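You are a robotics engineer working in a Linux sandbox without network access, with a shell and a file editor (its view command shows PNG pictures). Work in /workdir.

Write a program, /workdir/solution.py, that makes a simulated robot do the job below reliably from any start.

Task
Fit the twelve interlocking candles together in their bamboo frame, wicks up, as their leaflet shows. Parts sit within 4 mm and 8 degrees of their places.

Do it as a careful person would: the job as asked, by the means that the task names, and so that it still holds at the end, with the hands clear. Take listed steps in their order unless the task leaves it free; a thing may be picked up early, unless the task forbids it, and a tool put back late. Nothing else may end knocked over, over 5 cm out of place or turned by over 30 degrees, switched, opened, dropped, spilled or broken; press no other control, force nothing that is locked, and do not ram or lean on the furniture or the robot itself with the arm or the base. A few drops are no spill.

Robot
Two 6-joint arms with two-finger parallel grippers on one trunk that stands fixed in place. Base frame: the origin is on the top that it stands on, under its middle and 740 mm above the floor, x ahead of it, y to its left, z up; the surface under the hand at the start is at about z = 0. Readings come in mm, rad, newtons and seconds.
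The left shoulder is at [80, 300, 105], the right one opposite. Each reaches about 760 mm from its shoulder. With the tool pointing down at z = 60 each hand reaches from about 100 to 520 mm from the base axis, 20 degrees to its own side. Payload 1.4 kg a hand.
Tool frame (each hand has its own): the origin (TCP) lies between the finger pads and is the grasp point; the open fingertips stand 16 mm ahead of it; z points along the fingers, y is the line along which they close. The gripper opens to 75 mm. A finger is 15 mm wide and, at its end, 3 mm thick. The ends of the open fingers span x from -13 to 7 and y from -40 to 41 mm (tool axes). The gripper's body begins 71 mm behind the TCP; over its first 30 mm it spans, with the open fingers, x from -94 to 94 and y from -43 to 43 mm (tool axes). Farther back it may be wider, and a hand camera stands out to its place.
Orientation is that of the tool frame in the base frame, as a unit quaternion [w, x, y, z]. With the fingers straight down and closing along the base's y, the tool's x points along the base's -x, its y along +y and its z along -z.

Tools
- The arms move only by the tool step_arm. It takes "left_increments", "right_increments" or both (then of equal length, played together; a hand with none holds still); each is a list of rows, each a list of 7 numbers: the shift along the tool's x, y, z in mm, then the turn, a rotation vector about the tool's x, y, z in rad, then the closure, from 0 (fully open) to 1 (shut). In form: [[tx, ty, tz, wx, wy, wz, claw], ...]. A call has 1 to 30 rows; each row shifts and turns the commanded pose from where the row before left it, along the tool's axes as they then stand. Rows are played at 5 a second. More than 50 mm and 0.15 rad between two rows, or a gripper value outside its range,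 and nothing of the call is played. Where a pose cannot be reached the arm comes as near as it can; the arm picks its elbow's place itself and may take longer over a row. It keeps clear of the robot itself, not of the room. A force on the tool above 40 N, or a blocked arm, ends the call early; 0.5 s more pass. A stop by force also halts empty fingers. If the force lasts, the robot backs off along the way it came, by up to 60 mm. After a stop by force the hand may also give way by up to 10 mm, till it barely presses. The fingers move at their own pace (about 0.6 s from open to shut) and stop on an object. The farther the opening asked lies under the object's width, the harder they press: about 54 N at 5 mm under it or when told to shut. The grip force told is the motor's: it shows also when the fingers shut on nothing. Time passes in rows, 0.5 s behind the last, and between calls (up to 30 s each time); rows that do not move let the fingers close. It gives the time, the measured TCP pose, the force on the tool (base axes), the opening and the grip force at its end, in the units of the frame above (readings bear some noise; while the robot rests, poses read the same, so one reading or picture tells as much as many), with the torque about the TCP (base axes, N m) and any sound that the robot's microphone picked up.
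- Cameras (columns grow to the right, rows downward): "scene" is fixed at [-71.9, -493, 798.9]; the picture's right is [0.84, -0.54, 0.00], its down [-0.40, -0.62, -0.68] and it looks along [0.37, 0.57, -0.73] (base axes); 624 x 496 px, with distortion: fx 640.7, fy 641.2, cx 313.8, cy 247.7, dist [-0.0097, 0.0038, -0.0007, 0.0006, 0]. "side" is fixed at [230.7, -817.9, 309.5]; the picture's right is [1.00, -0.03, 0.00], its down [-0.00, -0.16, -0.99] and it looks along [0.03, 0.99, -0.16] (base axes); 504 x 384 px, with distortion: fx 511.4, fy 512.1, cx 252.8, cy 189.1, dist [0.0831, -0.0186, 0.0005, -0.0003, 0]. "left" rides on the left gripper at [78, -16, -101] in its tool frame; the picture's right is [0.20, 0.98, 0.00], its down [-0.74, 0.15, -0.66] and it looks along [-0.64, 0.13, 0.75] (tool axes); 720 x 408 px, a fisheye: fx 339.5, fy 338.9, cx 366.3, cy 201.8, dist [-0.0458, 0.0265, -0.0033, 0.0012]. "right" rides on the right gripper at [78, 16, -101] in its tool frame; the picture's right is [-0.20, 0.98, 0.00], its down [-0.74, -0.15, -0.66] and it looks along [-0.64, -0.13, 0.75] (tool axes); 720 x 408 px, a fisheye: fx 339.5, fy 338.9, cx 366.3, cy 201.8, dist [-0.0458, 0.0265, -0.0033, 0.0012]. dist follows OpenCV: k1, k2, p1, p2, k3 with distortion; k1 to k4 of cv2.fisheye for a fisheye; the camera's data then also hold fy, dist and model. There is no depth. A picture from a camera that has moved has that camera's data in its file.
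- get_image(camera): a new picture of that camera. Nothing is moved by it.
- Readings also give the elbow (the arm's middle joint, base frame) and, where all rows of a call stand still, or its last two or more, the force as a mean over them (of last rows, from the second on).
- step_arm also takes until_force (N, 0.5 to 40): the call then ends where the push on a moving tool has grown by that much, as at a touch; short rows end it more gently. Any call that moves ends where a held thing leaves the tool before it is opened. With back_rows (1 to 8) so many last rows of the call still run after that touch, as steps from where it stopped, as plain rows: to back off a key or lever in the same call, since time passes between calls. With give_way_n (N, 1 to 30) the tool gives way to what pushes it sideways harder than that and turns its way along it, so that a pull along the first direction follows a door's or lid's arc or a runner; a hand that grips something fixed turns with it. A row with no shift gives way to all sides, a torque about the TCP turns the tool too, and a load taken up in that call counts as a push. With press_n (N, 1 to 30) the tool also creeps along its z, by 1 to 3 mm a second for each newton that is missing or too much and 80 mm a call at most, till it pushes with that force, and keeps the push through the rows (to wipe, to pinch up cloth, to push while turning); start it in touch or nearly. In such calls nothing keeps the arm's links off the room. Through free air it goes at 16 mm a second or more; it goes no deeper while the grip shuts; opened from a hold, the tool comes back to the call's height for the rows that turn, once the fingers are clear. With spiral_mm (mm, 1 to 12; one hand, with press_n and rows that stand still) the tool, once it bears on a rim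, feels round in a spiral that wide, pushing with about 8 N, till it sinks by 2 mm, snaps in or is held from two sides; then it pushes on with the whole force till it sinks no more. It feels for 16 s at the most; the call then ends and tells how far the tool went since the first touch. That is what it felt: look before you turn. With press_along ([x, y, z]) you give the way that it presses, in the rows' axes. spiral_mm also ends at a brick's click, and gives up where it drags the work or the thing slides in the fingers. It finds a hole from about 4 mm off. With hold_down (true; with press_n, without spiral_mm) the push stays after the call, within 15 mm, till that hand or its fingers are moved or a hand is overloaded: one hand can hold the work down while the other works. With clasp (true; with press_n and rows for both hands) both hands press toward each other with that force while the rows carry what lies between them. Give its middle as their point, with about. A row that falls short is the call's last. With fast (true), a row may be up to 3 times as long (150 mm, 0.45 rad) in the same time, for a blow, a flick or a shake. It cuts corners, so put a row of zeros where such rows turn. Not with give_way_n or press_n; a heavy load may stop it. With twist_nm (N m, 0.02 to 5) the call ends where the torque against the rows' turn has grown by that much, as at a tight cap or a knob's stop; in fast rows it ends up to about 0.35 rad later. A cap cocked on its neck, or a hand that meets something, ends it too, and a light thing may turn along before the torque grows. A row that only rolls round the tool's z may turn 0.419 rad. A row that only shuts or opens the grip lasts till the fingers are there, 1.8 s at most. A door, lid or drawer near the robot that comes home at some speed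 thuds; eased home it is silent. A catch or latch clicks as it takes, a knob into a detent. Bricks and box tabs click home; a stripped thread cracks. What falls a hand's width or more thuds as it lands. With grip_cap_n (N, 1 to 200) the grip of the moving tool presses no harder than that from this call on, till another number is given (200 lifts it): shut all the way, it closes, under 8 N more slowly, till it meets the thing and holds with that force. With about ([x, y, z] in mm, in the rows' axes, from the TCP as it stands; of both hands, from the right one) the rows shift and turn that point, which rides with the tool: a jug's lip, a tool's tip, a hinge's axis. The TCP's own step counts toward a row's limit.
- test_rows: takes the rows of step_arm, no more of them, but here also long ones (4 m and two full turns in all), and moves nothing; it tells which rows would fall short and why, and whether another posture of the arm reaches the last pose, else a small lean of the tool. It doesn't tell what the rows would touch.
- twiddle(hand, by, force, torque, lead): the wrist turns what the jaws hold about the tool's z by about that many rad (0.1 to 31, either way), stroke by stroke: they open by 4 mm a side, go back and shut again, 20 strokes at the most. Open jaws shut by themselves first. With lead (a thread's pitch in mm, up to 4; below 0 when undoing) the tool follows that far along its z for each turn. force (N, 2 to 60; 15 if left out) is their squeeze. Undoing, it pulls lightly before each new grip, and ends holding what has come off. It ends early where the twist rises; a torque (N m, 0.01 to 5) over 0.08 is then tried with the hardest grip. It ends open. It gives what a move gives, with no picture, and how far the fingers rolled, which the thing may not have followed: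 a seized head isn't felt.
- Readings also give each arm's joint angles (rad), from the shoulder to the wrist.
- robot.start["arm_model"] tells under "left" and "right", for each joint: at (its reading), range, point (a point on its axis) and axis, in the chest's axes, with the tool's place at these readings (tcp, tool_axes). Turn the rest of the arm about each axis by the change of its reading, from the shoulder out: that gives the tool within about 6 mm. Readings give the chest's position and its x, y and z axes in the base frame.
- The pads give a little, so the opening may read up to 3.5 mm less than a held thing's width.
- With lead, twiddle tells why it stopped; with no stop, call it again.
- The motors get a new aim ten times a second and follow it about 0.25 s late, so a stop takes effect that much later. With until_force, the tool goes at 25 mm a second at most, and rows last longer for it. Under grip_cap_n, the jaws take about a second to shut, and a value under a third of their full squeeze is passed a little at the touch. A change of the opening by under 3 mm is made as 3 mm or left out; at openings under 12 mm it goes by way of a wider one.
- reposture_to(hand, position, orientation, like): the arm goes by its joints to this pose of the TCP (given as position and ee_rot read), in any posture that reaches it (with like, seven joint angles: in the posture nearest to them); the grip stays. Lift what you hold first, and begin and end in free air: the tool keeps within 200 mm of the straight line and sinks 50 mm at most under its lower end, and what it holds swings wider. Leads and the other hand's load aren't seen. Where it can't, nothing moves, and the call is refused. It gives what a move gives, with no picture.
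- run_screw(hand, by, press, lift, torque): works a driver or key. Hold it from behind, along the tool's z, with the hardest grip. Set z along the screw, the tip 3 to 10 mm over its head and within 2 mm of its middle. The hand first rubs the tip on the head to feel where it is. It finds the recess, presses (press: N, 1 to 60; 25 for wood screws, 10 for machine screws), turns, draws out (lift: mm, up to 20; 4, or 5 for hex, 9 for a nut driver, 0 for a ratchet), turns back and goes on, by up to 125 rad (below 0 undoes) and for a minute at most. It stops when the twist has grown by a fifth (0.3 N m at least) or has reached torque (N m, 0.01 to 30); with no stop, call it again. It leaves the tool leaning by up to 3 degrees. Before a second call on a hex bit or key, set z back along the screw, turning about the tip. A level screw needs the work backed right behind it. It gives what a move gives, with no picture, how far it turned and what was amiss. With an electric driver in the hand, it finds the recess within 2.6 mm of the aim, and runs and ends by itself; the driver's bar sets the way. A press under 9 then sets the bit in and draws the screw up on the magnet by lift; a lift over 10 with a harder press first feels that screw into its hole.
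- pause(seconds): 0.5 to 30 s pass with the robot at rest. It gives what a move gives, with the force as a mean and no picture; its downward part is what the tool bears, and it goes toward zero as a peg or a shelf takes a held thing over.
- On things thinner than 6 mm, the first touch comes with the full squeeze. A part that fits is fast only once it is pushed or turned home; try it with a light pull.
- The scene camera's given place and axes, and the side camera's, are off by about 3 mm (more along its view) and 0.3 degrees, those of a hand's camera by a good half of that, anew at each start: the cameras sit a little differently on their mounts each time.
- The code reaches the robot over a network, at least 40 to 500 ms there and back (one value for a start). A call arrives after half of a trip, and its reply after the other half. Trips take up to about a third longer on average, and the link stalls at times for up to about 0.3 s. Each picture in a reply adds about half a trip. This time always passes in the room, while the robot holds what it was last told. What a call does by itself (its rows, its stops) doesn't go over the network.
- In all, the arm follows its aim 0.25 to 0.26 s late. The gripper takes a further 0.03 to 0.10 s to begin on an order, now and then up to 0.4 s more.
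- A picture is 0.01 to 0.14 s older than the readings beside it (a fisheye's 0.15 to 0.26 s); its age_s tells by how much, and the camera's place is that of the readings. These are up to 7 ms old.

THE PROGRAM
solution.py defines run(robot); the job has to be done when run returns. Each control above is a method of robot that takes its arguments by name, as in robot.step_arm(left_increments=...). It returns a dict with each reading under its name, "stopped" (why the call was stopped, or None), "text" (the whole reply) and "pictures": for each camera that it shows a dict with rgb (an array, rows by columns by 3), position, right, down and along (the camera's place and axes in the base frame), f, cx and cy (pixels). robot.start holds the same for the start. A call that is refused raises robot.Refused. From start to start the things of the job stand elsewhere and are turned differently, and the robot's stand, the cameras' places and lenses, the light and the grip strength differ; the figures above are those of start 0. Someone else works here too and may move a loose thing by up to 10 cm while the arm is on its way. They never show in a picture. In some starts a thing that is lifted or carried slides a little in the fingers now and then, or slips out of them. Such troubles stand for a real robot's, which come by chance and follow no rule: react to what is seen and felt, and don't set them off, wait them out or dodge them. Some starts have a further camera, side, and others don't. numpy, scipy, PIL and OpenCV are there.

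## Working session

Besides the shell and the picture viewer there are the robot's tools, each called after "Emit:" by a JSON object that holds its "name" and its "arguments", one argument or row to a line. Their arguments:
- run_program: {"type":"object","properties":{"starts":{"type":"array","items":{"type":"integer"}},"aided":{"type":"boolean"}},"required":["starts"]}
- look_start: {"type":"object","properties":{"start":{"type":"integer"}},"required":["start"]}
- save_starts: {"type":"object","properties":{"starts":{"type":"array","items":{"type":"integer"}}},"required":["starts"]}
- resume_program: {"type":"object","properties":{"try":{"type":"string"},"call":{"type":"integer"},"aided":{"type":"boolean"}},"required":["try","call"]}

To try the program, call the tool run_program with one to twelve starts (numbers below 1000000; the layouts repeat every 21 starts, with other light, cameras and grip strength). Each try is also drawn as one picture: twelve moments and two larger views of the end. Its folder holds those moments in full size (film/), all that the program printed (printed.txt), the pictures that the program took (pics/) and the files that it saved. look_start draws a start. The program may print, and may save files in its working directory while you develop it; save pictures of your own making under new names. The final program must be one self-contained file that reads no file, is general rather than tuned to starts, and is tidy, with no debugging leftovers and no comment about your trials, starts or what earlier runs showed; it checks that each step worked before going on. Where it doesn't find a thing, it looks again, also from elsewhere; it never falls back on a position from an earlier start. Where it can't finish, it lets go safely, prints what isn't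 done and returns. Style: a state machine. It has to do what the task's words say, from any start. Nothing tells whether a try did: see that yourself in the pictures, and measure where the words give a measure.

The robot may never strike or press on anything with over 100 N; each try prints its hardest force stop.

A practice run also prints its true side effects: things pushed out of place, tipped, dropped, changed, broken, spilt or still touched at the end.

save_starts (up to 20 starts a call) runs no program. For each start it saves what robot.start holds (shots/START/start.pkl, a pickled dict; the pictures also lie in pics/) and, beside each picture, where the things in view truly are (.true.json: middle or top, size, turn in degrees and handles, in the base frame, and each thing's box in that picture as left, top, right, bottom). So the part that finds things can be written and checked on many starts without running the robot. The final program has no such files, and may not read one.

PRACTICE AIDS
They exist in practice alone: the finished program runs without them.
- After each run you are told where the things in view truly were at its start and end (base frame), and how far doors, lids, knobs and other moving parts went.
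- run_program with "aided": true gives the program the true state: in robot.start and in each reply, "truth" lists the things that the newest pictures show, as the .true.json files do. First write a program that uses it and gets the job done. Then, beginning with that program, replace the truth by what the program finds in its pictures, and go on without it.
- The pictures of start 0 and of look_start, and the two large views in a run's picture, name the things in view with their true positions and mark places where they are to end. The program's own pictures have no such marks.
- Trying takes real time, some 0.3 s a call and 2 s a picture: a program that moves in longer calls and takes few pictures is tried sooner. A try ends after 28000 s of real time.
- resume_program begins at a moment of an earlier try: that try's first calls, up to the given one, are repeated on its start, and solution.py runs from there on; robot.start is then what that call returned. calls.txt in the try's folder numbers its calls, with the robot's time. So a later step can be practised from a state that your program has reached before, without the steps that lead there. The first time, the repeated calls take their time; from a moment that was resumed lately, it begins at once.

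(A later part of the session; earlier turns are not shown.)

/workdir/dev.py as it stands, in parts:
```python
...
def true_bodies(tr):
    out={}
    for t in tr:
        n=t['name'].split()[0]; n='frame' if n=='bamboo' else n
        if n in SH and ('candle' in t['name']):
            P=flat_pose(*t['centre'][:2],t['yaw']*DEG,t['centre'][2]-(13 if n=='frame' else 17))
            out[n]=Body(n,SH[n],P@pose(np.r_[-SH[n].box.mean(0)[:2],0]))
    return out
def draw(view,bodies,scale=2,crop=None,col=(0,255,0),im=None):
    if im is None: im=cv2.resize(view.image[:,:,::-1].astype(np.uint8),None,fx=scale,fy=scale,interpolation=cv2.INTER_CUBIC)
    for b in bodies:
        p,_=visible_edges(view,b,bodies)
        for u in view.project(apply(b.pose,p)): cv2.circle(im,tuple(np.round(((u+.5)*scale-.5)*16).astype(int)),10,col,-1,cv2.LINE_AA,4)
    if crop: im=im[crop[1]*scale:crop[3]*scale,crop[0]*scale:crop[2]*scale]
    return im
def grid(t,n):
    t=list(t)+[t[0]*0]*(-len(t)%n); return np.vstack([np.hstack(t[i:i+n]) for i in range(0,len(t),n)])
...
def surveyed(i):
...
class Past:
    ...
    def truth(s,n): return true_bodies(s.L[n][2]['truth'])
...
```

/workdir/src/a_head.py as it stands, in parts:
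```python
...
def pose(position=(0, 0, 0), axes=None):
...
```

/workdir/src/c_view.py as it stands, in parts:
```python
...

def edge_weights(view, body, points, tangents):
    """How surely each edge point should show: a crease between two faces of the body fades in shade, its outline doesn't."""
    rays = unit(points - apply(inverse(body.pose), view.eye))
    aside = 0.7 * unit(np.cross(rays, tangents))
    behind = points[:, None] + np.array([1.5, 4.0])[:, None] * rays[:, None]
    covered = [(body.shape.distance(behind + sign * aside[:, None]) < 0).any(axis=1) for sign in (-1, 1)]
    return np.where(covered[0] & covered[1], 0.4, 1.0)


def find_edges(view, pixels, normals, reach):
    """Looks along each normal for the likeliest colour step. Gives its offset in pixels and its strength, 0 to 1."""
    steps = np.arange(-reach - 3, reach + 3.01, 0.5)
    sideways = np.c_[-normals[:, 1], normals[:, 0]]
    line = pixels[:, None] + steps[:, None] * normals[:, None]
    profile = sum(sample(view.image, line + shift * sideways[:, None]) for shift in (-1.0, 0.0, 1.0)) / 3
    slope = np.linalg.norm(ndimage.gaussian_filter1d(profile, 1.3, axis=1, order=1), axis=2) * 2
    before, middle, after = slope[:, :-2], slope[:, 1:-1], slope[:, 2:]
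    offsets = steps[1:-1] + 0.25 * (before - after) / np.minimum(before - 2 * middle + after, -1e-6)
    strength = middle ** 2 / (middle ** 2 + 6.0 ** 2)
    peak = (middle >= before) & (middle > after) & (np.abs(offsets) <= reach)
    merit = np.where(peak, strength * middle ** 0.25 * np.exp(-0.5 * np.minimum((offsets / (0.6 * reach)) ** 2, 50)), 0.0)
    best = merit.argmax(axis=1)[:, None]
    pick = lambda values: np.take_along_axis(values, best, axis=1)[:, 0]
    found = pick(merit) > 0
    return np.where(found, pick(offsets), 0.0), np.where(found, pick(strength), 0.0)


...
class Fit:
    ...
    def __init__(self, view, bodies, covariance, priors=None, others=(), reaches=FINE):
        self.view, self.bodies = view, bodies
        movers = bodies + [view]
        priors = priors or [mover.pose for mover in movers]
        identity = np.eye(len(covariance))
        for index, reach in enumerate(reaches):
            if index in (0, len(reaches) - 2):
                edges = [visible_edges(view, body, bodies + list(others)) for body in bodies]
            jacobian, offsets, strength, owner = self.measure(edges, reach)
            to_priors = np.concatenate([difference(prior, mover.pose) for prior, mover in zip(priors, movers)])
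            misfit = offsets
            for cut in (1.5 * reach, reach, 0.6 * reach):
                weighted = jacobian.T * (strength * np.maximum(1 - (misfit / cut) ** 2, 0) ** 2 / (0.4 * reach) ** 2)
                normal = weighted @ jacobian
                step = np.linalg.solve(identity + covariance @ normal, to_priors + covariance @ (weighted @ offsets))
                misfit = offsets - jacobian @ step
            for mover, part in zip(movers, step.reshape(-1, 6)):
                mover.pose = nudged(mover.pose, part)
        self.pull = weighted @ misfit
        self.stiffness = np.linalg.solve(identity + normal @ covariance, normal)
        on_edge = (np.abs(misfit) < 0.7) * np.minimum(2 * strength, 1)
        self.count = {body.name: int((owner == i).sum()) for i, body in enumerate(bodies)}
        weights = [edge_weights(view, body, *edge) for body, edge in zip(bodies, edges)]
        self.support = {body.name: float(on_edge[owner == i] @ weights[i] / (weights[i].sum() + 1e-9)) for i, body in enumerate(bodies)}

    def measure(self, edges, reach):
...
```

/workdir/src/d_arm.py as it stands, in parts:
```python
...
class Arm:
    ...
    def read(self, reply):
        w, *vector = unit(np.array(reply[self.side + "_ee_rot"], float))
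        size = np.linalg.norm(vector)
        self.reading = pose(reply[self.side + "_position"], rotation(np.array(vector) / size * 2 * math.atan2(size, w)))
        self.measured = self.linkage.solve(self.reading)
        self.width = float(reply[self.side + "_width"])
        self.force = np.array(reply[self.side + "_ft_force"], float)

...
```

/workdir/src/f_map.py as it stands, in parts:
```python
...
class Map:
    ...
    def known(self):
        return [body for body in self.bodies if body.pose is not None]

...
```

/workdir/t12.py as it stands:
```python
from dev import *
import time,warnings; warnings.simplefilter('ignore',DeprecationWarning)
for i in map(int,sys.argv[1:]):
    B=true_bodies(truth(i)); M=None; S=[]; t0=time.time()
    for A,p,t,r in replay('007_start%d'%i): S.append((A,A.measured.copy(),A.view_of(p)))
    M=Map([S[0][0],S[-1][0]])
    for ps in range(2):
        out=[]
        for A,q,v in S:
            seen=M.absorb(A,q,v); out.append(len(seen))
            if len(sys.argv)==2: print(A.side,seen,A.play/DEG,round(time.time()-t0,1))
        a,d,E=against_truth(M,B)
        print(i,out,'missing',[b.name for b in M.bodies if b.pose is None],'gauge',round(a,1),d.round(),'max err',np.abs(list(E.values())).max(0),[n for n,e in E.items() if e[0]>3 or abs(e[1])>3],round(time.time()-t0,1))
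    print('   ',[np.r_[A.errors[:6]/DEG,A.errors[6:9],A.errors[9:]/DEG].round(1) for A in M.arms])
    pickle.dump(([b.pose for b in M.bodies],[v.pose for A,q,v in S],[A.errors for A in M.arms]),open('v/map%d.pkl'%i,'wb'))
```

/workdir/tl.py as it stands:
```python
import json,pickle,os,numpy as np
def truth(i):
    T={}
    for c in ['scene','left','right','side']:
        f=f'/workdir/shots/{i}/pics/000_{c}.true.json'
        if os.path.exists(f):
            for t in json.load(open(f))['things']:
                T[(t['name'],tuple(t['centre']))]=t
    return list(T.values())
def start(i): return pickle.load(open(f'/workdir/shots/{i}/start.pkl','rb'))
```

Emit:
{"name": "run_program", "arguments": {
  "starts": [11,12,13,14,15,16,17,18,19,20],
  "aided": true
}}

```text
start 11: the program ran to its end; ended at 49 s after 21 calls; force stops 0; side effects: none; picture: runs/013_start11/film.png
truly, at the start (base frame, mm): bamboo candle frame middle [211.0, 153.0, 13.0], turned -85.0 degrees; yellow interlocking candle middle [410.0, 407.0, 17.0], turned -46.0 degrees; white interlocking candle middle [423.0, -44.0, 17.0], turned -1.0 degrees; grey interlocking candle middle [401.0, 129.0, 17.0], turned 124.0 degrees; purple interlocking candle middle [89.0, -47.0, 17.0], turned 177.0 degrees; teal interlocking candle middle [352.0, 59.0, 17.0], turned -67.0 degrees; pink interlocking candle middle [151.0, 390.0, 17.0], turned -137.0 degrees; green interlocking candle middle [277.0, 358.0, 17.0], turned 17.0 degrees; orange interlocking candle middle [245.0, 1.0, 17.0], turned 118.0 degrees; blue interlocking candle middle [220.0, -75.0, 17.0], turned 85.0 degrees; brown interlocking candle middle [371.0, -105.0, 17.0], turned 39.0 degrees; red interlocking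 candle middle [47.0, 109.0, 17.0], turned -95.0 degrees; black interlocking candle middle [416.0, 225.0, 17.0], turned 23.0 degrees; corner post middle [390.0, -240.0, 55.0], turned -90.0 degrees; wick pin middle [365.0, -292.0, 64.0], turned 90.0 degrees; corner post middle [340.0, -240.0, 55.0], turned -90.0 degrees
truly, at the end (base frame, mm): bamboo candle frame middle [211.0, 153.0, 13.0], turned -85.0 degrees; yellow interlocking candle middle [410.0, 407.0, 17.0], turned -46.0 degrees; white interlocking candle middle [423.0, -44.0, 17.0], turned -1.0 degrees; grey interlocking candle middle [401.0, 129.0, 17.0], turned 124.0 degrees; purple interlocking candle middle [89.0, -47.0, 17.0], turned 177.0 degrees; teal interlocking candle middle [352.0, 59.0, 17.0], turned -67.0 degrees; pink interlocking candle middle [151.0, 390.0, 17.0], turned -137.0 degrees; green interlocking candle middle [277.0, 358.0, 17.0], turned 17.0 degrees; orange interlocking candle middle [245.0, 1.0, 17.0], turned 118.0 degrees; blue interlocking candle middle [220.0, -75.0, 17.0], turned 85.0 degrees; brown interlocking candle middle [371.0, -105.0, 17.0], turned 39.0 degrees; red interlocking candle middle [47.0, 109.0, 17.0], turned -95.0 degrees; black interlocking candle middle [416.0, 225.0, 17.0], turned 23.0 degrees; smooth mould wall middle [214.0, -215.0, 48.0], turned -90.0 degrees; fluted mould wall middle [252.0, -215.0, 48.0], turned -90.0 degrees; smooth mould wall middle [176.0, -215.0, 48.0], turned -90.0 degrees

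start 12: the program ran to its end; ended at 46 s after 21 calls; force stops 0; side effects: none; picture: runs/013_start12/film.png
truly, at the start (base frame, mm): bamboo candle frame middle [320.0, 90.0, 13.0], turned -90.0 degrees; yellow interlocking candle middle [331.0, 343.0, 17.0], turned -164.0 degrees; white interlocking candle middle [179.0, 106.0, 17.0], turned -131.0 degrees; grey interlocking candle middle [444.0, 296.0, 17.0], turned 24.0 degrees; purple interlocking candle middle [350.0, 222.0, 17.0], turned 112.0 degrees; teal interlocking candle middle [438.0, -31.0, 17.0], turned -13.0 degrees; pink interlocking candle middle [233.0, 221.0, 17.0], turned 108.0 degrees; green interlocking candle middle [497.0, 390.0, 17.0], turned 8.0 degrees; orange interlocking candle middle [136.0, -34.0, 17.0], turned -175.0 degrees; blue interlocking candle middle [322.0, -96.0, 17.0], turned -118.0 degrees; brown interlocking candle middle [472.0, 137.0, 17.0], turned 24.0 degrees; red interlocking candle middle [303.0, 409.0, 17.0], turned 2.0 degrees; black interlocking candle middle [222.0, 363.0, 17.0], turned 26.0 degrees; corner post middle [390.0, -290.0, 55.0], turned -90.0 degrees; corner post middle [440.0, -290.0, 55.0], turned -90.0 degrees; corner post middle [390.0, -240.0, 55.0], turned -90.0 degrees
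truly, at the end (base frame, mm): bamboo candle frame middle [320.0, 90.0, 13.0], turned -90.0 degrees; yellow interlocking candle middle [331.0, 343.0, 17.0], turned -164.0 degrees; white interlocking candle middle [179.0, 106.0, 17.0], turned -131.0 degrees; grey interlocking candle middle [444.0, 296.0, 17.0], turned 24.0 degrees; purple interlocking candle middle [350.0, 222.0, 17.0], turned 112.0 degrees; teal interlocking candle middle [438.0, -31.0, 17.0], turned -13.0 degrees; pink interlocking candle middle [233.0, 221.0, 17.0], turned 108.0 degrees; green interlocking candle middle [497.0, 390.0, 17.0], turned 8.0 degrees; orange interlocking candle middle [136.0, -34.0, 17.0], turned -175.0 degrees; blue interlocking candle middle [322.0, -96.0, 17.0], turned -118.0 degrees; brown interlocking candle middle [472.0, 137.0, 17.0], turned 24.0 degrees; red interlocking candle middle [303.0, 409.0, 17.0], turned 2.0 degrees; black interlocking candle middle [222.0, 363.0, 17.0], turned 26.0 degrees; smooth mould wall middle [226.0, -265.0, 48.0], turned -90.0 degrees; smooth mould wall middle [264.0, -265.0, 48.0], turned -90.0 degrees; fluted mould wall middle [302.0, -265.0, 48.0], turned -90.0 degrees

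start 13: the program ran to its end; ended at 41 s after 21 calls; force stops 0; side effects: none; picture: runs/013_start13/film.png
truly, at the start (base frame, mm): bamboo candle frame middle [343.0, 86.0, 13.0], turned -91.0 degrees; yellow interlocking candle middle [158.0, 296.0, 17.0], turned 2.0 degrees; white interlocking candle middle [476.0, -1.0, 17.0], turned 76.0 degrees; grey interlocking candle middle [519.0, 296.0, 17.0], turned -83.0 degrees; purple interlocking candle middle [124.0, -134.0, 17.0], turned -9.0 degrees; teal interlocking candle middle [245.0, -171.0, 17.0], turned -103.0 degrees; pink interlocking candle middle [296.0, 222.0, 17.0], turned 75.0 degrees; green interlocking candle middle [285.0, 403.0, 17.0], turned -23.0 degrees; orange interlocking candle middle [344.0, -55.0, 17.0], turned 47.0 degrees; blue interlocking candle middle [325.0, -127.0, 17.0], turned 66.0 degrees; brown interlocking candle middle [460.0, 117.0, 17.0], turned -127.0 degrees; red interlocking candle middle [147.0, -6.0, 17.0], turned -100.0 degrees; black interlocking candle middle [556.0, 363.0, 17.0], turned 123.0 degrees; corner post middle [390.0, -290.0, 55.0], turned -90.0 degrees; corner post middle [440.0, -290.0, 55.0], turned -90.0 degrees; corner post middle [390.0, -240.0, 55.0], turned -90.0 degrees
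truly, at the end (base frame, mm): bamboo candle frame middle [343.0, 86.0, 13.0], turned -91.0 degrees; yellow interlocking candle middle [158.0, 296.0, 17.0], turned 2.0 degrees; white interlocking candle middle [476.0, -1.0, 17.0], turned 76.0 degrees; grey interlocking candle middle [519.0, 296.0, 17.0], turned -83.0 degrees; purple interlocking candle middle [124.0, -134.0, 17.0], turned -9.0 degrees; teal interlocking candle middle [245.0, -171.0, 17.0], turned -103.0 degrees; pink interlocking candle middle [296.0, 222.0, 17.0], turned 75.0 degrees; green interlocking candle middle [285.0, 403.0, 17.0], turned -23.0 degrees; orange interlocking candle middle [344.0, -55.0, 17.0], turned 47.0 degrees; blue interlocking candle middle [325.0, -127.0, 17.0], turned 66.0 degrees; brown interlocking candle middle [460.0, 117.0, 17.0], turned -127.0 degrees; red interlocking candle middle [147.0, -6.0, 17.0], turned -100.0 degrees; black interlocking candle middle [556.0, 363.0, 17.0], turned 123.0 degrees; smooth mould wall middle [226.0, -265.0, 48.0], turned -90.0 degrees; smooth mould wall middle [264.0, -265.0, 48.0], turned -90.0 degrees; fluted mould wall middle [302.0, -265.0, 48.0], turned -90.0 degrees

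start 14: the program ran to its end; ended at 44 s after 21 calls; force stops 0; side effects: none; picture: runs/013_start14/film.png
truly, at the start (base frame, mm): bamboo candle frame middle [369.0, 79.0, 13.0], turned -26.0 degrees; yellow interlocking candle middle [247.0, 265.0, 17.0], turned 158.0 degrees; white interlocking candle middle [330.0, -109.0, 17.0], turned 141.0 degrees; grey interlocking candle middle [472.0, 271.0, 17.0], turned 102.0 degrees; purple interlocking candle middle [186.0, -82.0, 17.0], turned 24.0 degrees; teal interlocking candle middle [325.0, -173.0, 17.0], turned -82.0 degrees; pink interlocking candle middle [376.0, 248.0, 17.0], turned 174.0 degrees; green interlocking candle middle [446.0, 364.0, 17.0], turned -169.0 degrees; orange interlocking candle middle [192.0, 178.0, 17.0], turned 60.0 degrees; blue interlocking candle middle [426.0, -104.0, 17.0], turned 17.0 degrees; brown interlocking candle middle [129.0, 81.0, 17.0], turned -65.0 degrees; red interlocking candle middle [152.0, 337.0, 17.0], turned -110.0 degrees; black interlocking candle middle [349.0, 397.0, 17.0], turned 50.0 degrees; corner post middle [390.0, -290.0, 55.0], turned -90.0 degrees; corner post middle [440.0, -290.0, 55.0], turned -90.0 degrees; corner post middle [390.0, -240.0, 55.0], turned -90.0 degrees
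truly, at the end (base frame, mm): bamboo candle frame middle [369.0, 79.0, 13.0], turned -26.0 degrees; yellow interlocking candle middle [247.0, 265.0, 17.0], turned 158.0 degrees; white interlocking candle middle [330.0, -109.0, 17.0], turned 141.0 degrees; grey interlocking candle middle [472.0, 271.0, 17.0], turned 102.0 degrees; purple interlocking candle middle [186.0, -82.0, 17.0], turned 24.0 degrees; teal interlocking candle middle [325.0, -173.0, 17.0], turned -82.0 degrees; pink interlocking candle middle [376.0, 248.0, 17.0], turned 174.0 degrees; green interlocking candle middle [446.0, 364.0, 17.0], turned -169.0 degrees; orange interlocking candle middle [192.0, 178.0, 17.0], turned 60.0 degrees; blue interlocking candle middle [426.0, -104.0, 17.0], turned 17.0 degrees; brown interlocking candle middle [129.0, 81.0, 17.0], turned -65.0 degrees; red interlocking candle middle [152.0, 337.0, 17.0], turned -110.0 degrees; black interlocking candle middle [349.0, 397.0, 17.0], turned 50.0 degrees; smooth mould wall middle [226.0, -265.0, 48.0], turned -90.0 degrees; smooth mould wall middle [264.0, -265.0, 48.0], turned -90.0 degrees; fluted mould wall middle [302.0, -265.0, 48.0], turned -90.0 degrees

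start 15: the program ran to its end; ended at 51 s after 21 calls; force stops 0; side effects: none; picture: runs/013_start15/film.png
truly, at the start (base frame, mm): bamboo candle frame middle [311.0, 157.0, 13.0], turned 172.0 degrees; yellow interlocking candle middle [171.0, 210.0, 17.0], turned 92.0 degrees; white interlocking candle middle [568.0, -21.0, 17.0], turned -138.0 degrees; grey interlocking candle middle [450.0, 338.0, 17.0], turned -66.0 degrees; purple interlocking candle middle [144.0, 140.0, 17.0], turned 119.0 degrees; teal interlocking candle middle [45.0, 122.0, 17.0], turned -43.0 degrees; pink interlocking candle middle [282.0, 434.0, 17.0], turned -72.0 degrees; green interlocking candle middle [408.0, 419.0, 17.0], turned -145.0 degrees; orange interlocking candle middle [416.0, 2.0, 17.0], turned 56.0 degrees; blue interlocking candle middle [282.0, -19.0, 17.0], turned -27.0 degrees; brown interlocking candle middle [450.0, 207.0, 17.0], turned -139.0 degrees; red interlocking candle middle [149.0, 341.0, 17.0], turned -160.0 degrees; black interlocking candle middle [384.0, 287.0, 17.0], turned 89.0 degrees; wick pin middle [415.0, -242.0, 64.0], turned 90.0 degrees; corner post middle [390.0, -190.0, 55.0], turned -90.0 degrees; corner post middle [440.0, -190.0, 55.0], turned -90.0 degrees
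truly, at the end (base frame, mm): bamboo candle frame middle [311.0, 157.0, 13.0], turned 172.0 degrees; yellow interlocking candle middle [171.0, 210.0, 17.0], turned 92.0 degrees; white interlocking candle middle [568.0, -21.0, 17.0], turned -138.0 degrees; grey interlocking candle middle [450.0, 338.0, 17.0], turned -66.0 degrees; purple interlocking candle middle [144.0, 140.0, 17.0], turned 119.0 degrees; teal interlocking candle middle [45.0, 122.0, 17.0], turned -43.0 degrees; pink interlocking candle middle [282.0, 434.0, 17.0], turned -72.0 degrees; green interlocking candle middle [408.0, 419.0, 17.0], turned -145.0 degrees; orange interlocking candle middle [416.0, 2.0, 17.0], turned 56.0 degrees; blue interlocking candle middle [282.0, -19.0, 17.0], turned -27.0 degrees; brown interlocking candle middle [450.0, 207.0, 17.0], turned -139.0 degrees; red interlocking candle middle [149.0, 341.0, 17.0], turned -160.0 degrees; black interlocking candle middle [384.0, 287.0, 17.0], turned 89.0 degrees; smooth mould wall middle [226.0, -165.0, 48.0], turned -90.0 degrees; smooth mould wall middle [264.0, -165.0, 48.0], turned -90.0 degrees; fluted mould wall middle [302.0, -165.0, 48.0], turned -90.0 degrees

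start 16: the program ran to its end; ended at 43 s after 21 calls; force stops 0; side effects: none; picture: runs/013_start16/film.png
truly, at the start (base frame, mm): bamboo candle frame middle [276.0, 58.0, 13.0], turned -179.0 degrees; yellow interlocking candle middle [107.0, 78.0, 17.0], turned 120.0 degrees; white interlocking candle middle [398.0, -51.0, 17.0], turned 21.0 degrees; grey interlocking candle middle [429.0, 326.0, 17.0], turned -67.0 degrees; purple interlocking candle middle [443.0, 39.0, 17.0], turned 144.0 degrees; teal interlocking candle middle [383.0, -139.0, 17.0], turned -59.0 degrees; pink interlocking candle middle [385.0, 202.0, 17.0], turned -5.0 degrees; green interlocking candle middle [319.0, 332.0, 17.0], turned -118.0 degrees; orange interlocking candle middle [142.0, -4.0, 17.0], turned 15.0 degrees; blue interlocking candle middle [110.0, -148.0, 17.0], turned 21.0 degrees; brown interlocking candle middle [271.0, 169.0, 17.0], turned 63.0 degrees; red interlocking candle middle [234.0, 392.0, 17.0], turned -160.0 degrees; black interlocking candle middle [212.0, 321.0, 17.0], turned 84.0 degrees; corner post middle [390.0, -290.0, 55.0], turned -90.0 degrees; corner post middle [440.0, -290.0, 55.0], turned -90.0 degrees; corner post middle [390.0, -240.0, 55.0], turned -90.0 degrees
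truly, at the end (base frame, mm): bamboo candle frame middle [276.0, 58.0, 13.0], turned -179.0 degrees; yellow interlocking candle middle [107.0, 78.0, 17.0], turned 120.0 degrees; white interlocking candle middle [398.0, -51.0, 17.0], turned 21.0 degrees; grey interlocking candle middle [429.0, 326.0, 17.0], turned -67.0 degrees; purple interlocking candle middle [443.0, 39.0, 17.0], turned 144.0 degrees; teal interlocking candle middle [383.0, -139.0, 17.0], turned -59.0 degrees; pink interlocking candle middle [385.0, 202.0, 17.0], turned -5.0 degrees; green interlocking candle middle [319.0, 332.0, 17.0], turned -118.0 degrees; orange interlocking candle middle [142.0, -4.0, 17.0], turned 15.0 degrees; blue interlocking candle middle [110.0, -148.0, 17.0], turned 21.0 degrees; brown interlocking candle middle [271.0, 169.0, 17.0], turned 63.0 degrees; red interlocking candle middle [234.0, 392.0, 17.0], turned -160.0 degrees; black interlocking candle middle [212.0, 321.0, 17.0], turned 84.0 degrees; smooth mould wall middle [226.0, -265.0, 48.0], turned -90.0 degrees; smooth mould wall middle [264.0, -265.0, 48.0], turned -90.0 degrees; fluted mould wall middle [302.0, -265.0, 48.0], turned -90.0 degrees

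start 17: the program ran to its end; ended at 40 s after 21 calls; force stops 0; side effects: none; picture: runs/013_start17/film.png
truly, at the start (base frame, mm): bamboo candle frame middle [324.0, 84.0, 13.0], turned -90.0 degrees; yellow interlocking candle middle [380.0, 228.0, 17.0], turned -55.0 degrees; white interlocking candle middle [405.0, -131.0, 17.0], turned 52.0 degrees; grey interlocking candle middle [446.0, 14.0, 17.0], turned -32.0 degrees; purple interlocking candle middle [269.0, -79.0, 17.0], turned 63.0 degrees; teal interlocking candle middle [265.0, -149.0, 17.0], turned 12.0 degrees; pink interlocking candle middle [95.0, 106.0, 17.0], turned 78.0 degrees; green interlocking candle middle [213.0, 225.0, 17.0], turned 141.0 degrees; orange interlocking candle middle [515.0, -169.0, 17.0], turned 24.0 degrees; blue interlocking candle middle [140.0, -26.0, 17.0], turned 83.0 degrees; brown interlocking candle middle [435.0, -61.0, 17.0], turned -53.0 degrees; red interlocking candle middle [235.0, 340.0, 17.0], turned 10.0 degrees; black interlocking candle middle [177.0, 114.0, 17.0], turned 77.0 degrees; corner post middle [390.0, -290.0, 55.0], turned -90.0 degrees; corner post middle [440.0, -290.0, 55.0], turned -90.0 degrees; corner post middle [390.0, -240.0, 55.0], turned -90.0 degrees
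truly, at the end (base frame, mm): bamboo candle frame middle [324.0, 84.0, 13.0], turned -90.0 degrees; yellow interlocking candle middle [380.0, 228.0, 17.0], turned -55.0 degrees; white interlocking candle middle [405.0, -131.0, 17.0], turned 52.0 degrees; grey interlocking candle middle [446.0, 14.0, 17.0], turned -32.0 degrees; purple interlocking candle middle [269.0, -79.0, 17.0], turned 63.0 degrees; teal interlocking candle middle [265.0, -149.0, 17.0], turned 12.0 degrees; pink interlocking candle middle [95.0, 106.0, 17.0], turned 78.0 degrees; green interlocking candle middle [213.0, 225.0, 17.0], turned 141.0 degrees; orange interlocking candle middle [515.0, -169.0, 17.0], turned 24.0 degrees; blue interlocking candle middle [140.0, -26.0, 17.0], turned 83.0 degrees; brown interlocking candle middle [435.0, -61.0, 17.0], turned -53.0 degrees; red interlocking candle middle [235.0, 340.0, 17.0], turned 10.0 degrees; black interlocking candle middle [177.0, 114.0, 17.0], turned 77.0 degrees; smooth mould wall middle [226.0, -265.0, 48.0], turned -90.0 degrees; smooth mould wall middle [264.0, -265.0, 48.0], turned -90.0 degrees; fluted mould wall middle [302.0, -265.0, 48.0], turned -90.0 degrees

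start 18: the program ran to its end; ended at 42 s after 21 calls; force stops 0; side effects: none; picture: runs/013_start18/film.png
truly, at the start (base frame, mm): bamboo candle frame middle [352.0, 5.0, 13.0], turned -174.0 degrees; yellow interlocking candle middle [242.0, 241.0, 17.0], turned -82.0 degrees; white interlocking candle middle [91.0, -100.0, 17.0], turned -49.0 degrees; grey interlocking candle middle [136.0, 166.0, 17.0], turned -127.0 degrees; purple interlocking candle middle [142.0, 43.0, 17.0], turned 148.0 degrees; teal interlocking candle middle [393.0, -152.0, 17.0], turned 141.0 degrees; pink interlocking candle middle [243.0, 142.0, 17.0], turned -99.0 degrees; green interlocking candle middle [447.0, 300.0, 17.0], turned -126.0 degrees; orange interlocking candle middle [258.0, -147.0, 17.0], turned 147.0 degrees; blue interlocking candle middle [499.0, -145.0, 17.0], turned -163.0 degrees; brown interlocking candle middle [421.0, 142.0, 17.0], turned 151.0 degrees; red interlocking candle middle [356.0, 227.0, 17.0], turned 116.0 degrees; black interlocking candle middle [171.0, -32.0, 17.0], turned -103.0 degrees; corner post middle [390.0, -290.0, 55.0], turned -90.0 degrees; corner post middle [440.0, -290.0, 55.0], turned -90.0 degrees; corner post middle [390.0, -240.0, 55.0], turned -90.0 degrees
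truly, at the end (base frame, mm): bamboo candle frame middle [352.0, 5.0, 13.0], turned -174.0 degrees; yellow interlocking candle middle [242.0, 241.0, 17.0], turned -82.0 degrees; white interlocking candle middle [91.0, -100.0, 17.0], turned -49.0 degrees; grey interlocking candle middle [136.0, 166.0, 17.0], turned -127.0 degrees; purple interlocking candle middle [142.0, 43.0, 17.0], turned 148.0 degrees; teal interlocking candle middle [393.0, -152.0, 17.0], turned 141.0 degrees; pink interlocking candle middle [243.0, 142.0, 17.0], turned -99.0 degrees; green interlocking candle middle [447.0, 300.0, 17.0], turned -126.0 degrees; orange interlocking candle middle [258.0, -147.0, 17.0], turned 147.0 degrees; blue interlocking candle middle [499.0, -145.0, 17.0], turned -163.0 degrees; brown interlocking candle middle [421.0, 142.0, 17.0], turned 151.0 degrees; red interlocking candle middle [356.0, 227.0, 17.0], turned 116.0 degrees; black interlocking candle middle [171.0, -32.0, 17.0], turned -103.0 degrees; smooth mould wall middle [226.0, -265.0, 48.0], turned -90.0 degrees; smooth mould wall middle [264.0, -265.0, 48.0], turned -90.0 degrees; fluted mould wall middle [302.0, -265.0, 48.0], turned -90.0 degrees

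start 19: the program ran to its end; ended at 48 s after 21 calls; force stops 0; side effects: none; picture: runs/013_start19/film.png
truly, at the start (base frame, mm): bamboo candle frame middle [303.0, 100.0, 13.0], turned -96.0 degrees; yellow interlocking candle middle [154.0, 135.0, 17.0], turned -93.0 degrees; white interlocking candle middle [253.0, -95.0, 17.0], turned -5.0 degrees; grey interlocking candle middle [233.0, 327.0, 17.0], turned -84.0 degrees; purple interlocking candle middle [170.0, 10.0, 17.0], turned -141.0 degrees; teal interlocking candle middle [111.0, -97.0, 17.0], turned -101.0 degrees; pink interlocking candle middle [443.0, 69.0, 17.0], turned 124.0 degrees; green interlocking candle middle [61.0, 127.0, 17.0], turned -106.0 degrees; orange interlocking candle middle [471.0, -14.0, 17.0], turned -168.0 degrees; blue interlocking candle middle [91.0, 29.0, 17.0], turned -53.0 degrees; brown interlocking candle middle [380.0, -54.0, 17.0], turned -43.0 degrees; red interlocking candle middle [373.0, 268.0, 17.0], turned -75.0 degrees; black interlocking candle middle [226.0, 261.0, 17.0], turned 8.0 degrees; corner post middle [390.0, -290.0, 55.0], turned -90.0 degrees; corner post middle [440.0, -290.0, 55.0], turned -90.0 degrees; corner post middle [390.0, -240.0, 55.0], turned -90.0 degrees
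truly, at the end (base frame, mm): bamboo candle frame middle [303.0, 100.0, 13.0], turned -96.0 degrees; yellow interlocking candle middle [154.0, 135.0, 17.0], turned -93.0 degrees; white interlocking candle middle [253.0, -95.0, 17.0], turned -5.0 degrees; grey interlocking candle middle [233.0, 327.0, 17.0], turned -84.0 degrees; purple interlocking candle middle [170.0, 10.0, 17.0], turned -141.0 degrees; teal interlocking candle middle [111.0, -97.0, 17.0], turned -101.0 degrees; pink interlocking candle middle [443.0, 69.0, 17.0], turned 124.0 degrees; green interlocking candle middle [61.0, 127.0, 17.0], turned -106.0 degrees; orange interlocking candle middle [471.0, -14.0, 17.0], turned -168.0 degrees; blue interlocking candle middle [91.0, 29.0, 17.0], turned -53.0 degrees; brown interlocking candle middle [380.0, -54.0, 17.0], turned -43.0 degrees; red interlocking candle middle [373.0, 268.0, 17.0], turned -75.0 degrees; black interlocking candle middle [226.0, 261.0, 17.0], turned 8.0 degrees; smooth mould wall middle [226.0, -265.0, 48.0], turned -90.0 degrees; smooth mould wall middle [264.0, -265.0, 48.0], turned -90.0 degrees; fluted mould wall middle [302.0, -265.0, 48.0], turned -90.0 degrees

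start 20: the program ran to its end; ended at 46 s after 21 calls; force stops 0; side effects: none; picture: runs/013_start20/film.png
truly, at the start (base frame, mm): bamboo candle frame middle [395.0, 76.0, 13.0], turned 66.0 degrees; yellow interlocking candle middle [330.0, 349.0, 17.0], turned -87.0 degrees; white interlocking candle middle [196.0, -99.0, 17.0], turned -73.0 degrees; grey interlocking candle middle [228.0, 207.0, 17.0], turned -170.0 degrees; purple interlocking candle middle [448.0, -138.0, 17.0], turned 12.0 degrees; teal interlocking candle middle [221.0, -168.0, 17.0], turned 64.0 degrees; pink interlocking candle middle [126.0, 171.0, 17.0], turned -173.0 degrees; green interlocking candle middle [209.0, 120.0, 17.0], turned 142.0 degrees; orange interlocking candle middle [379.0, 280.0, 17.0], turned 72.0 degrees; blue interlocking candle middle [187.0, 33.0, 17.0], turned 115.0 degrees; brown interlocking candle middle [25.0, -111.0, 17.0], turned -156.0 degrees; red interlocking candle middle [175.0, 352.0, 17.0], turned 44.0 degrees; black interlocking candle middle [235.0, 277.0, 17.0], turned -111.0 degrees; corner post middle [390.0, -290.0, 55.0], turned -90.0 degrees; corner post middle [440.0, -290.0, 55.0], turned -90.0 degrees; corner post middle [390.0, -240.0, 55.0], turned -90.0 degrees
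truly, at the end (base frame, mm): bamboo candle frame middle [395.0, 76.0, 13.0], turned 66.0 degrees; yellow interlocking candle middle [330.0, 349.0, 17.0], turned -87.0 degrees; white interlocking candle middle [196.0, -99.0, 17.0], turned -73.0 degrees; grey interlocking candle middle [228.0, 207.0, 17.0], turned -170.0 degrees; purple interlocking candle middle [448.0, -138.0, 17.0], turned 12.0 degrees; teal interlocking candle middle [221.0, -168.0, 17.0], turned 64.0 degrees; pink interlocking candle middle [126.0, 171.0, 17.0], turned -173.0 degrees; green interlocking candle middle [209.0, 120.0, 17.0], turned 142.0 degrees; orange interlocking candle middle [379.0, 280.0, 17.0], turned 72.0 degrees; blue interlocking candle middle [187.0, 33.0, 17.0], turned 115.0 degrees; brown interlocking candle middle [25.0, -111.0, 17.0], turned -156.0 degrees; red interlocking candle middle [175.0, 352.0, 17.0], turned 44.0 degrees; black interlocking candle middle [235.0, 277.0, 17.0], turned -111.0 degrees; smooth mould wall middle [226.0, -265.0, 48.0], turned -90.0 degrees; smooth mould wall middle [264.0, -265.0, 48.0], turned -90.0 degrees; fluted mould wall middle [302.0, -265.0, 48.0], turned -90.0 degrees
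```

```bash
cd /workdir && for i in $(seq 11 20); do ln -s 013_start$i runs/007_start$i; done; export OMP_NUM_THREADS=1 OPENBLAS_NUM_THREADS=1
python3 - <<'E'
import re
s=open('src/c_view.py').read()
a=s.index('def edge_weights'); b=s.index('def find_edges')
s=s[:a]+s[b:]
s=s.replace('''        weights = [edge_weights(view, body, *edge) for body, edge in zip(bodies, edges)]
        self.support = {body.name: float(on_edge[owner == i] @ weights[i] / (weights[i].sum() + 1e-9)) for i, body in enumerate(bodies)}
''','''        self.support = {body.name: float(on_edge[owner == i].sum() / max(self.count[body.name], 1)) for i, body in enumerate(bodies)}
''')
open('src/c_view.py','w').write(s)
E
(python3 t12.py 11 12 13 14 15 > v/o1.txt 2>&1 &  python3 t12.py 16 17 18 19 20 > v/o2.txt 2>&1; wait); cat v/o1.txt v/o2.txt | grep -v array
```

```text
11 [4, 5, 4, 5, 7, 3, 5, 6, 4] missing [] gauge 0.5 [1. 2.] max err [1.36 0.69] [] 16.1
11 [6, 7, 4, 6, 8, 3, 6, 6, 4] missing [] gauge 0.5 [1. 2.] max err [1.31 0.68] [] 29.4
12 [6, 7, 5, 8, 4, 3, 3, 4, 2] missing [] gauge 0.8 [ 7. -1.] max err [6.89 1.3 ] ['white', 'teal', 'green', 'orange', 'blue', 'brown', 'frame'] 16.8
12 [9, 7, 5, 8, 4, 3, 4, 4, 2] missing [] gauge 0.7 [ 8. -1.] max err [6.84 1.29] ['white', 'teal', 'green', 'orange', 'blue', 'brown', 'frame'] 29.9
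13 [4, 4, 4, 6, 7, 6, 6, 6, 5] missing [] gauge 0.4 [-0.  5.] max err [1.32 0.57] [] 14.2
13 [7, 5, 4, 6, 7, 6, 7, 6, 5] missing [] gauge 0.3 [-0.  5.] max err [1.27 0.54] [] 25.6
14 [5, 5, 5, 7, 6, 4, 3, 5, 4] missing [] gauge 0.5 [1. 1.] max err [1.28 0.65] [] 15.0
14 [8, 6, 5, 7, 6, 5, 4, 5, 4] missing [] gauge 0.6 [1. 1.] max err [1.32 0.67] [] 27.0
15 [7, 4, 5, 7, 6, 4, 2, 2, 1] missing [] gauge 0.6 [4. 3.] max err [1.83 0.57] [] 22.4
15 [9, 7, 5, 8, 9, 4, 3, 2, 1] missing [] gauge 0.4 [4. 3.] max err [1.11 0.5 ] [] 38.7
16 [5, 5, 4, 8, 7, 5, 5, 6, 6] missing [] gauge 0.6 [-5.  1.] max err [1.77 0.64] [] 14.8
16 [8, 8, 4, 8, 7, 5, 5, 6, 6] missing [] gauge 0.8 [-5.  1.] max err [1.74 0.63] [] 24.3
17 [7, 2, 2, 5, 5, 5, 7, 8, 6] missing [] gauge 0.2 [3. 1.] max err [1.31 0.61] [] 16.7
17 [7, 3, 2, 5, 7, 6, 8, 8, 6] missing [] gauge 0.2 [3. 1.] max err [1.37 0.59] [] 29.6
18 [7, 4, 1, 5, 5, 5, 5, 7, 7] missing [] gauge 0.1 [8. 1.] max err [1.08 0.63] [] 18.0
18 [9, 5, 1, 6, 7, 7, 6, 7, 7] missing [] gauge 0.1 [8. 1.] max err [1.12 0.59] [] 30.3
19 [4, 3, 2, 5, 7, 6, 6, 7, 5] missing [] gauge 0.0 [-7.  0.] max err [1.16 0.91] [] 17.5
19 [10, 4, 3, 7, 8, 7, 6, 7, 5] missing [] gauge 0.0 [-7.  0.] max err [1.12 0.8 ] [] 30.5
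20 [8, 4, 4, 7, 7, 6, 4, 5, 5] missing [] gauge -0.5 [-7. -0.] max err [2.58 0.93] [] 16.3
20 [10, 4, 4, 7, 7, 8, 5, 5, 5] missing [] gauge -1.0 [-6. -1.] max err [1.69 0.77] [] 27.5
```

```bash
cd /workdir && export OMP_NUM_THREADS=1 OPENBLAS_NUM_THREADS=1; python3 t12.py 12; python3 - <<'E'
from dev import *
M,V=surveyed(12); B=true_bodies(truth(12))
for b in M.bodies: print(b.name,(b.pose-B[b.name].pose)[:2,3], B[b.name].pose[:2,3])
cv2.imwrite('v/a.png',grid([draw(v,M.known(),1) for v in V],2))
E
```

```text
left ['yellow', 'white', 'purple', 'pink', 'brown', 'frame'] [ 0.    0.   -0.    0.   -0.   -0.01] 3.6
left ['yellow', 'grey', 'purple', 'brown', 'red', 'black', 'frame'] [ 0.08 -0.06 -0.07 -0.14  0.01  0.06] 5.3
left ['grey', 'green', 'brown', 'red', 'black'] [-0.04 -0.03 -0.03 -0.02  0.09 -0.09] 6.2
left ['yellow', 'white', 'grey', 'pink', 'green', 'red', 'black', 'frame'] [-0.06 -0.08 -0.05 -0.17  0.09 -0.09] 7.2
left ['white', 'pink', 'brown', 'frame'] [-0.13  0.01 -0.06  0.06  0.45 -0.12] 9.3
left ['white', 'pink', 'frame'] [-0.13  0.03 -0.06  0.12  0.29 -0.16] 11.2
right ['teal', 'blue', 'frame'] [ 0.01 -0.01  0.04 -0.01 -0.02  0.03] 13.5
right ['teal', 'orange', 'blue', 'frame'] [-0.04 -0.04 -0.03 -0.04 -0.01 -0.  ] 15.1
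right ['orange', 'blue'] [-0.    0.04 -0.05  0.11 -0.07 -0.13] 17.3
12 [6, 7, 5, 8, 4, 3, 3, 4, 2] missing [] gauge 0.8 [ 7. -1.] max err [6.89 1.3 ] ['white', 'teal', 'green', 'orange', 'blue', 'brown', 'frame'] 17.3
left ['yellow', 'white', 'grey', 'purple', 'pink', 'brown', 'red', 'black', 'frame'] [ 0.09  0.11 -0.04  0.27 -0.16  0.16] 18.4
left ['yellow', 'grey', 'purple', 'brown', 'red', 'black', 'frame'] [ 0.1  -0.01  0.03 -0.22 -0.14  0.09] 19.4
left ['grey', 'green', 'brown', 'red', 'black'] [ 0.01  0.   -0.02  0.01 -0.09  0.  ] 20.0
left ['yellow', 'white', 'grey', 'pink', 'green', 'red', 'black', 'frame'] [-0.03 -0.09 -0.04 -0.18 -0.04 -0.07] 20.8
left ['white', 'pink', 'brown', 'frame'] [-0.14  0.   -0.07  0.06  0.45 -0.14] 22.9
left ['white', 'pink', 'frame'] [-0.13  0.04 -0.05  0.12  0.25 -0.17] 24.7
right ['teal', 'orange', 'blue', 'frame'] [ 0.01  0.02 -0.01  0.05 -0.02  0.01] 26.3
right ['teal', 'orange', 'blue', 'frame'] [-0.03 -0.05  0.01 -0.09  0.07  0.02] 27.7
right ['orange', 'blue'] [-0.01  0.02 -0.02  0.06 -0.05 -0.09] 30.0
12 [9, 7, 5, 8, 4, 3, 4, 4, 2] missing [] gauge 0.7 [ 8. -1.] max err [6.84 1.29] ['white', 'teal', 'green', 'orange', 'blue', 'brown', 'frame'] 30.0
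    [array([-0.3, -0.1,  0.1,  0.7,  0.6,  0.3, -1.8, -1.6,  0.7, -0.1,  0.1]), array([-0.3,  0.9, -0.1,  4.4,  0. , -0. ,  4.5,  1.3,  2.5, -0.2, -1. ])]
yellow [-5.52  1.24] [337.47 339.41]
white [-5.46 -0.27] [182.43 109.95]
grey [-5.71  1.59] [441.87 300.78]
purple [-5.23  0.8 ] [343.19 224.89]
teal [-15.85   0.36] [438. -31.]
pink [-5.31  0.08] [231.38 225.97]
green [-5.88  2.15] [496.27 395.18]
orange [-16.2  -0.8] [136. -34.]
blue [-15.23   0.18] [319.84 -88.93]
brown [-5.24  1.59] [472. 137.]
red [-6.15  1.07] [303. 409.]
black [-5.61  0.48] [224.29 358.3 ]
frame [-4.85  0.24] [320.  90.]
```

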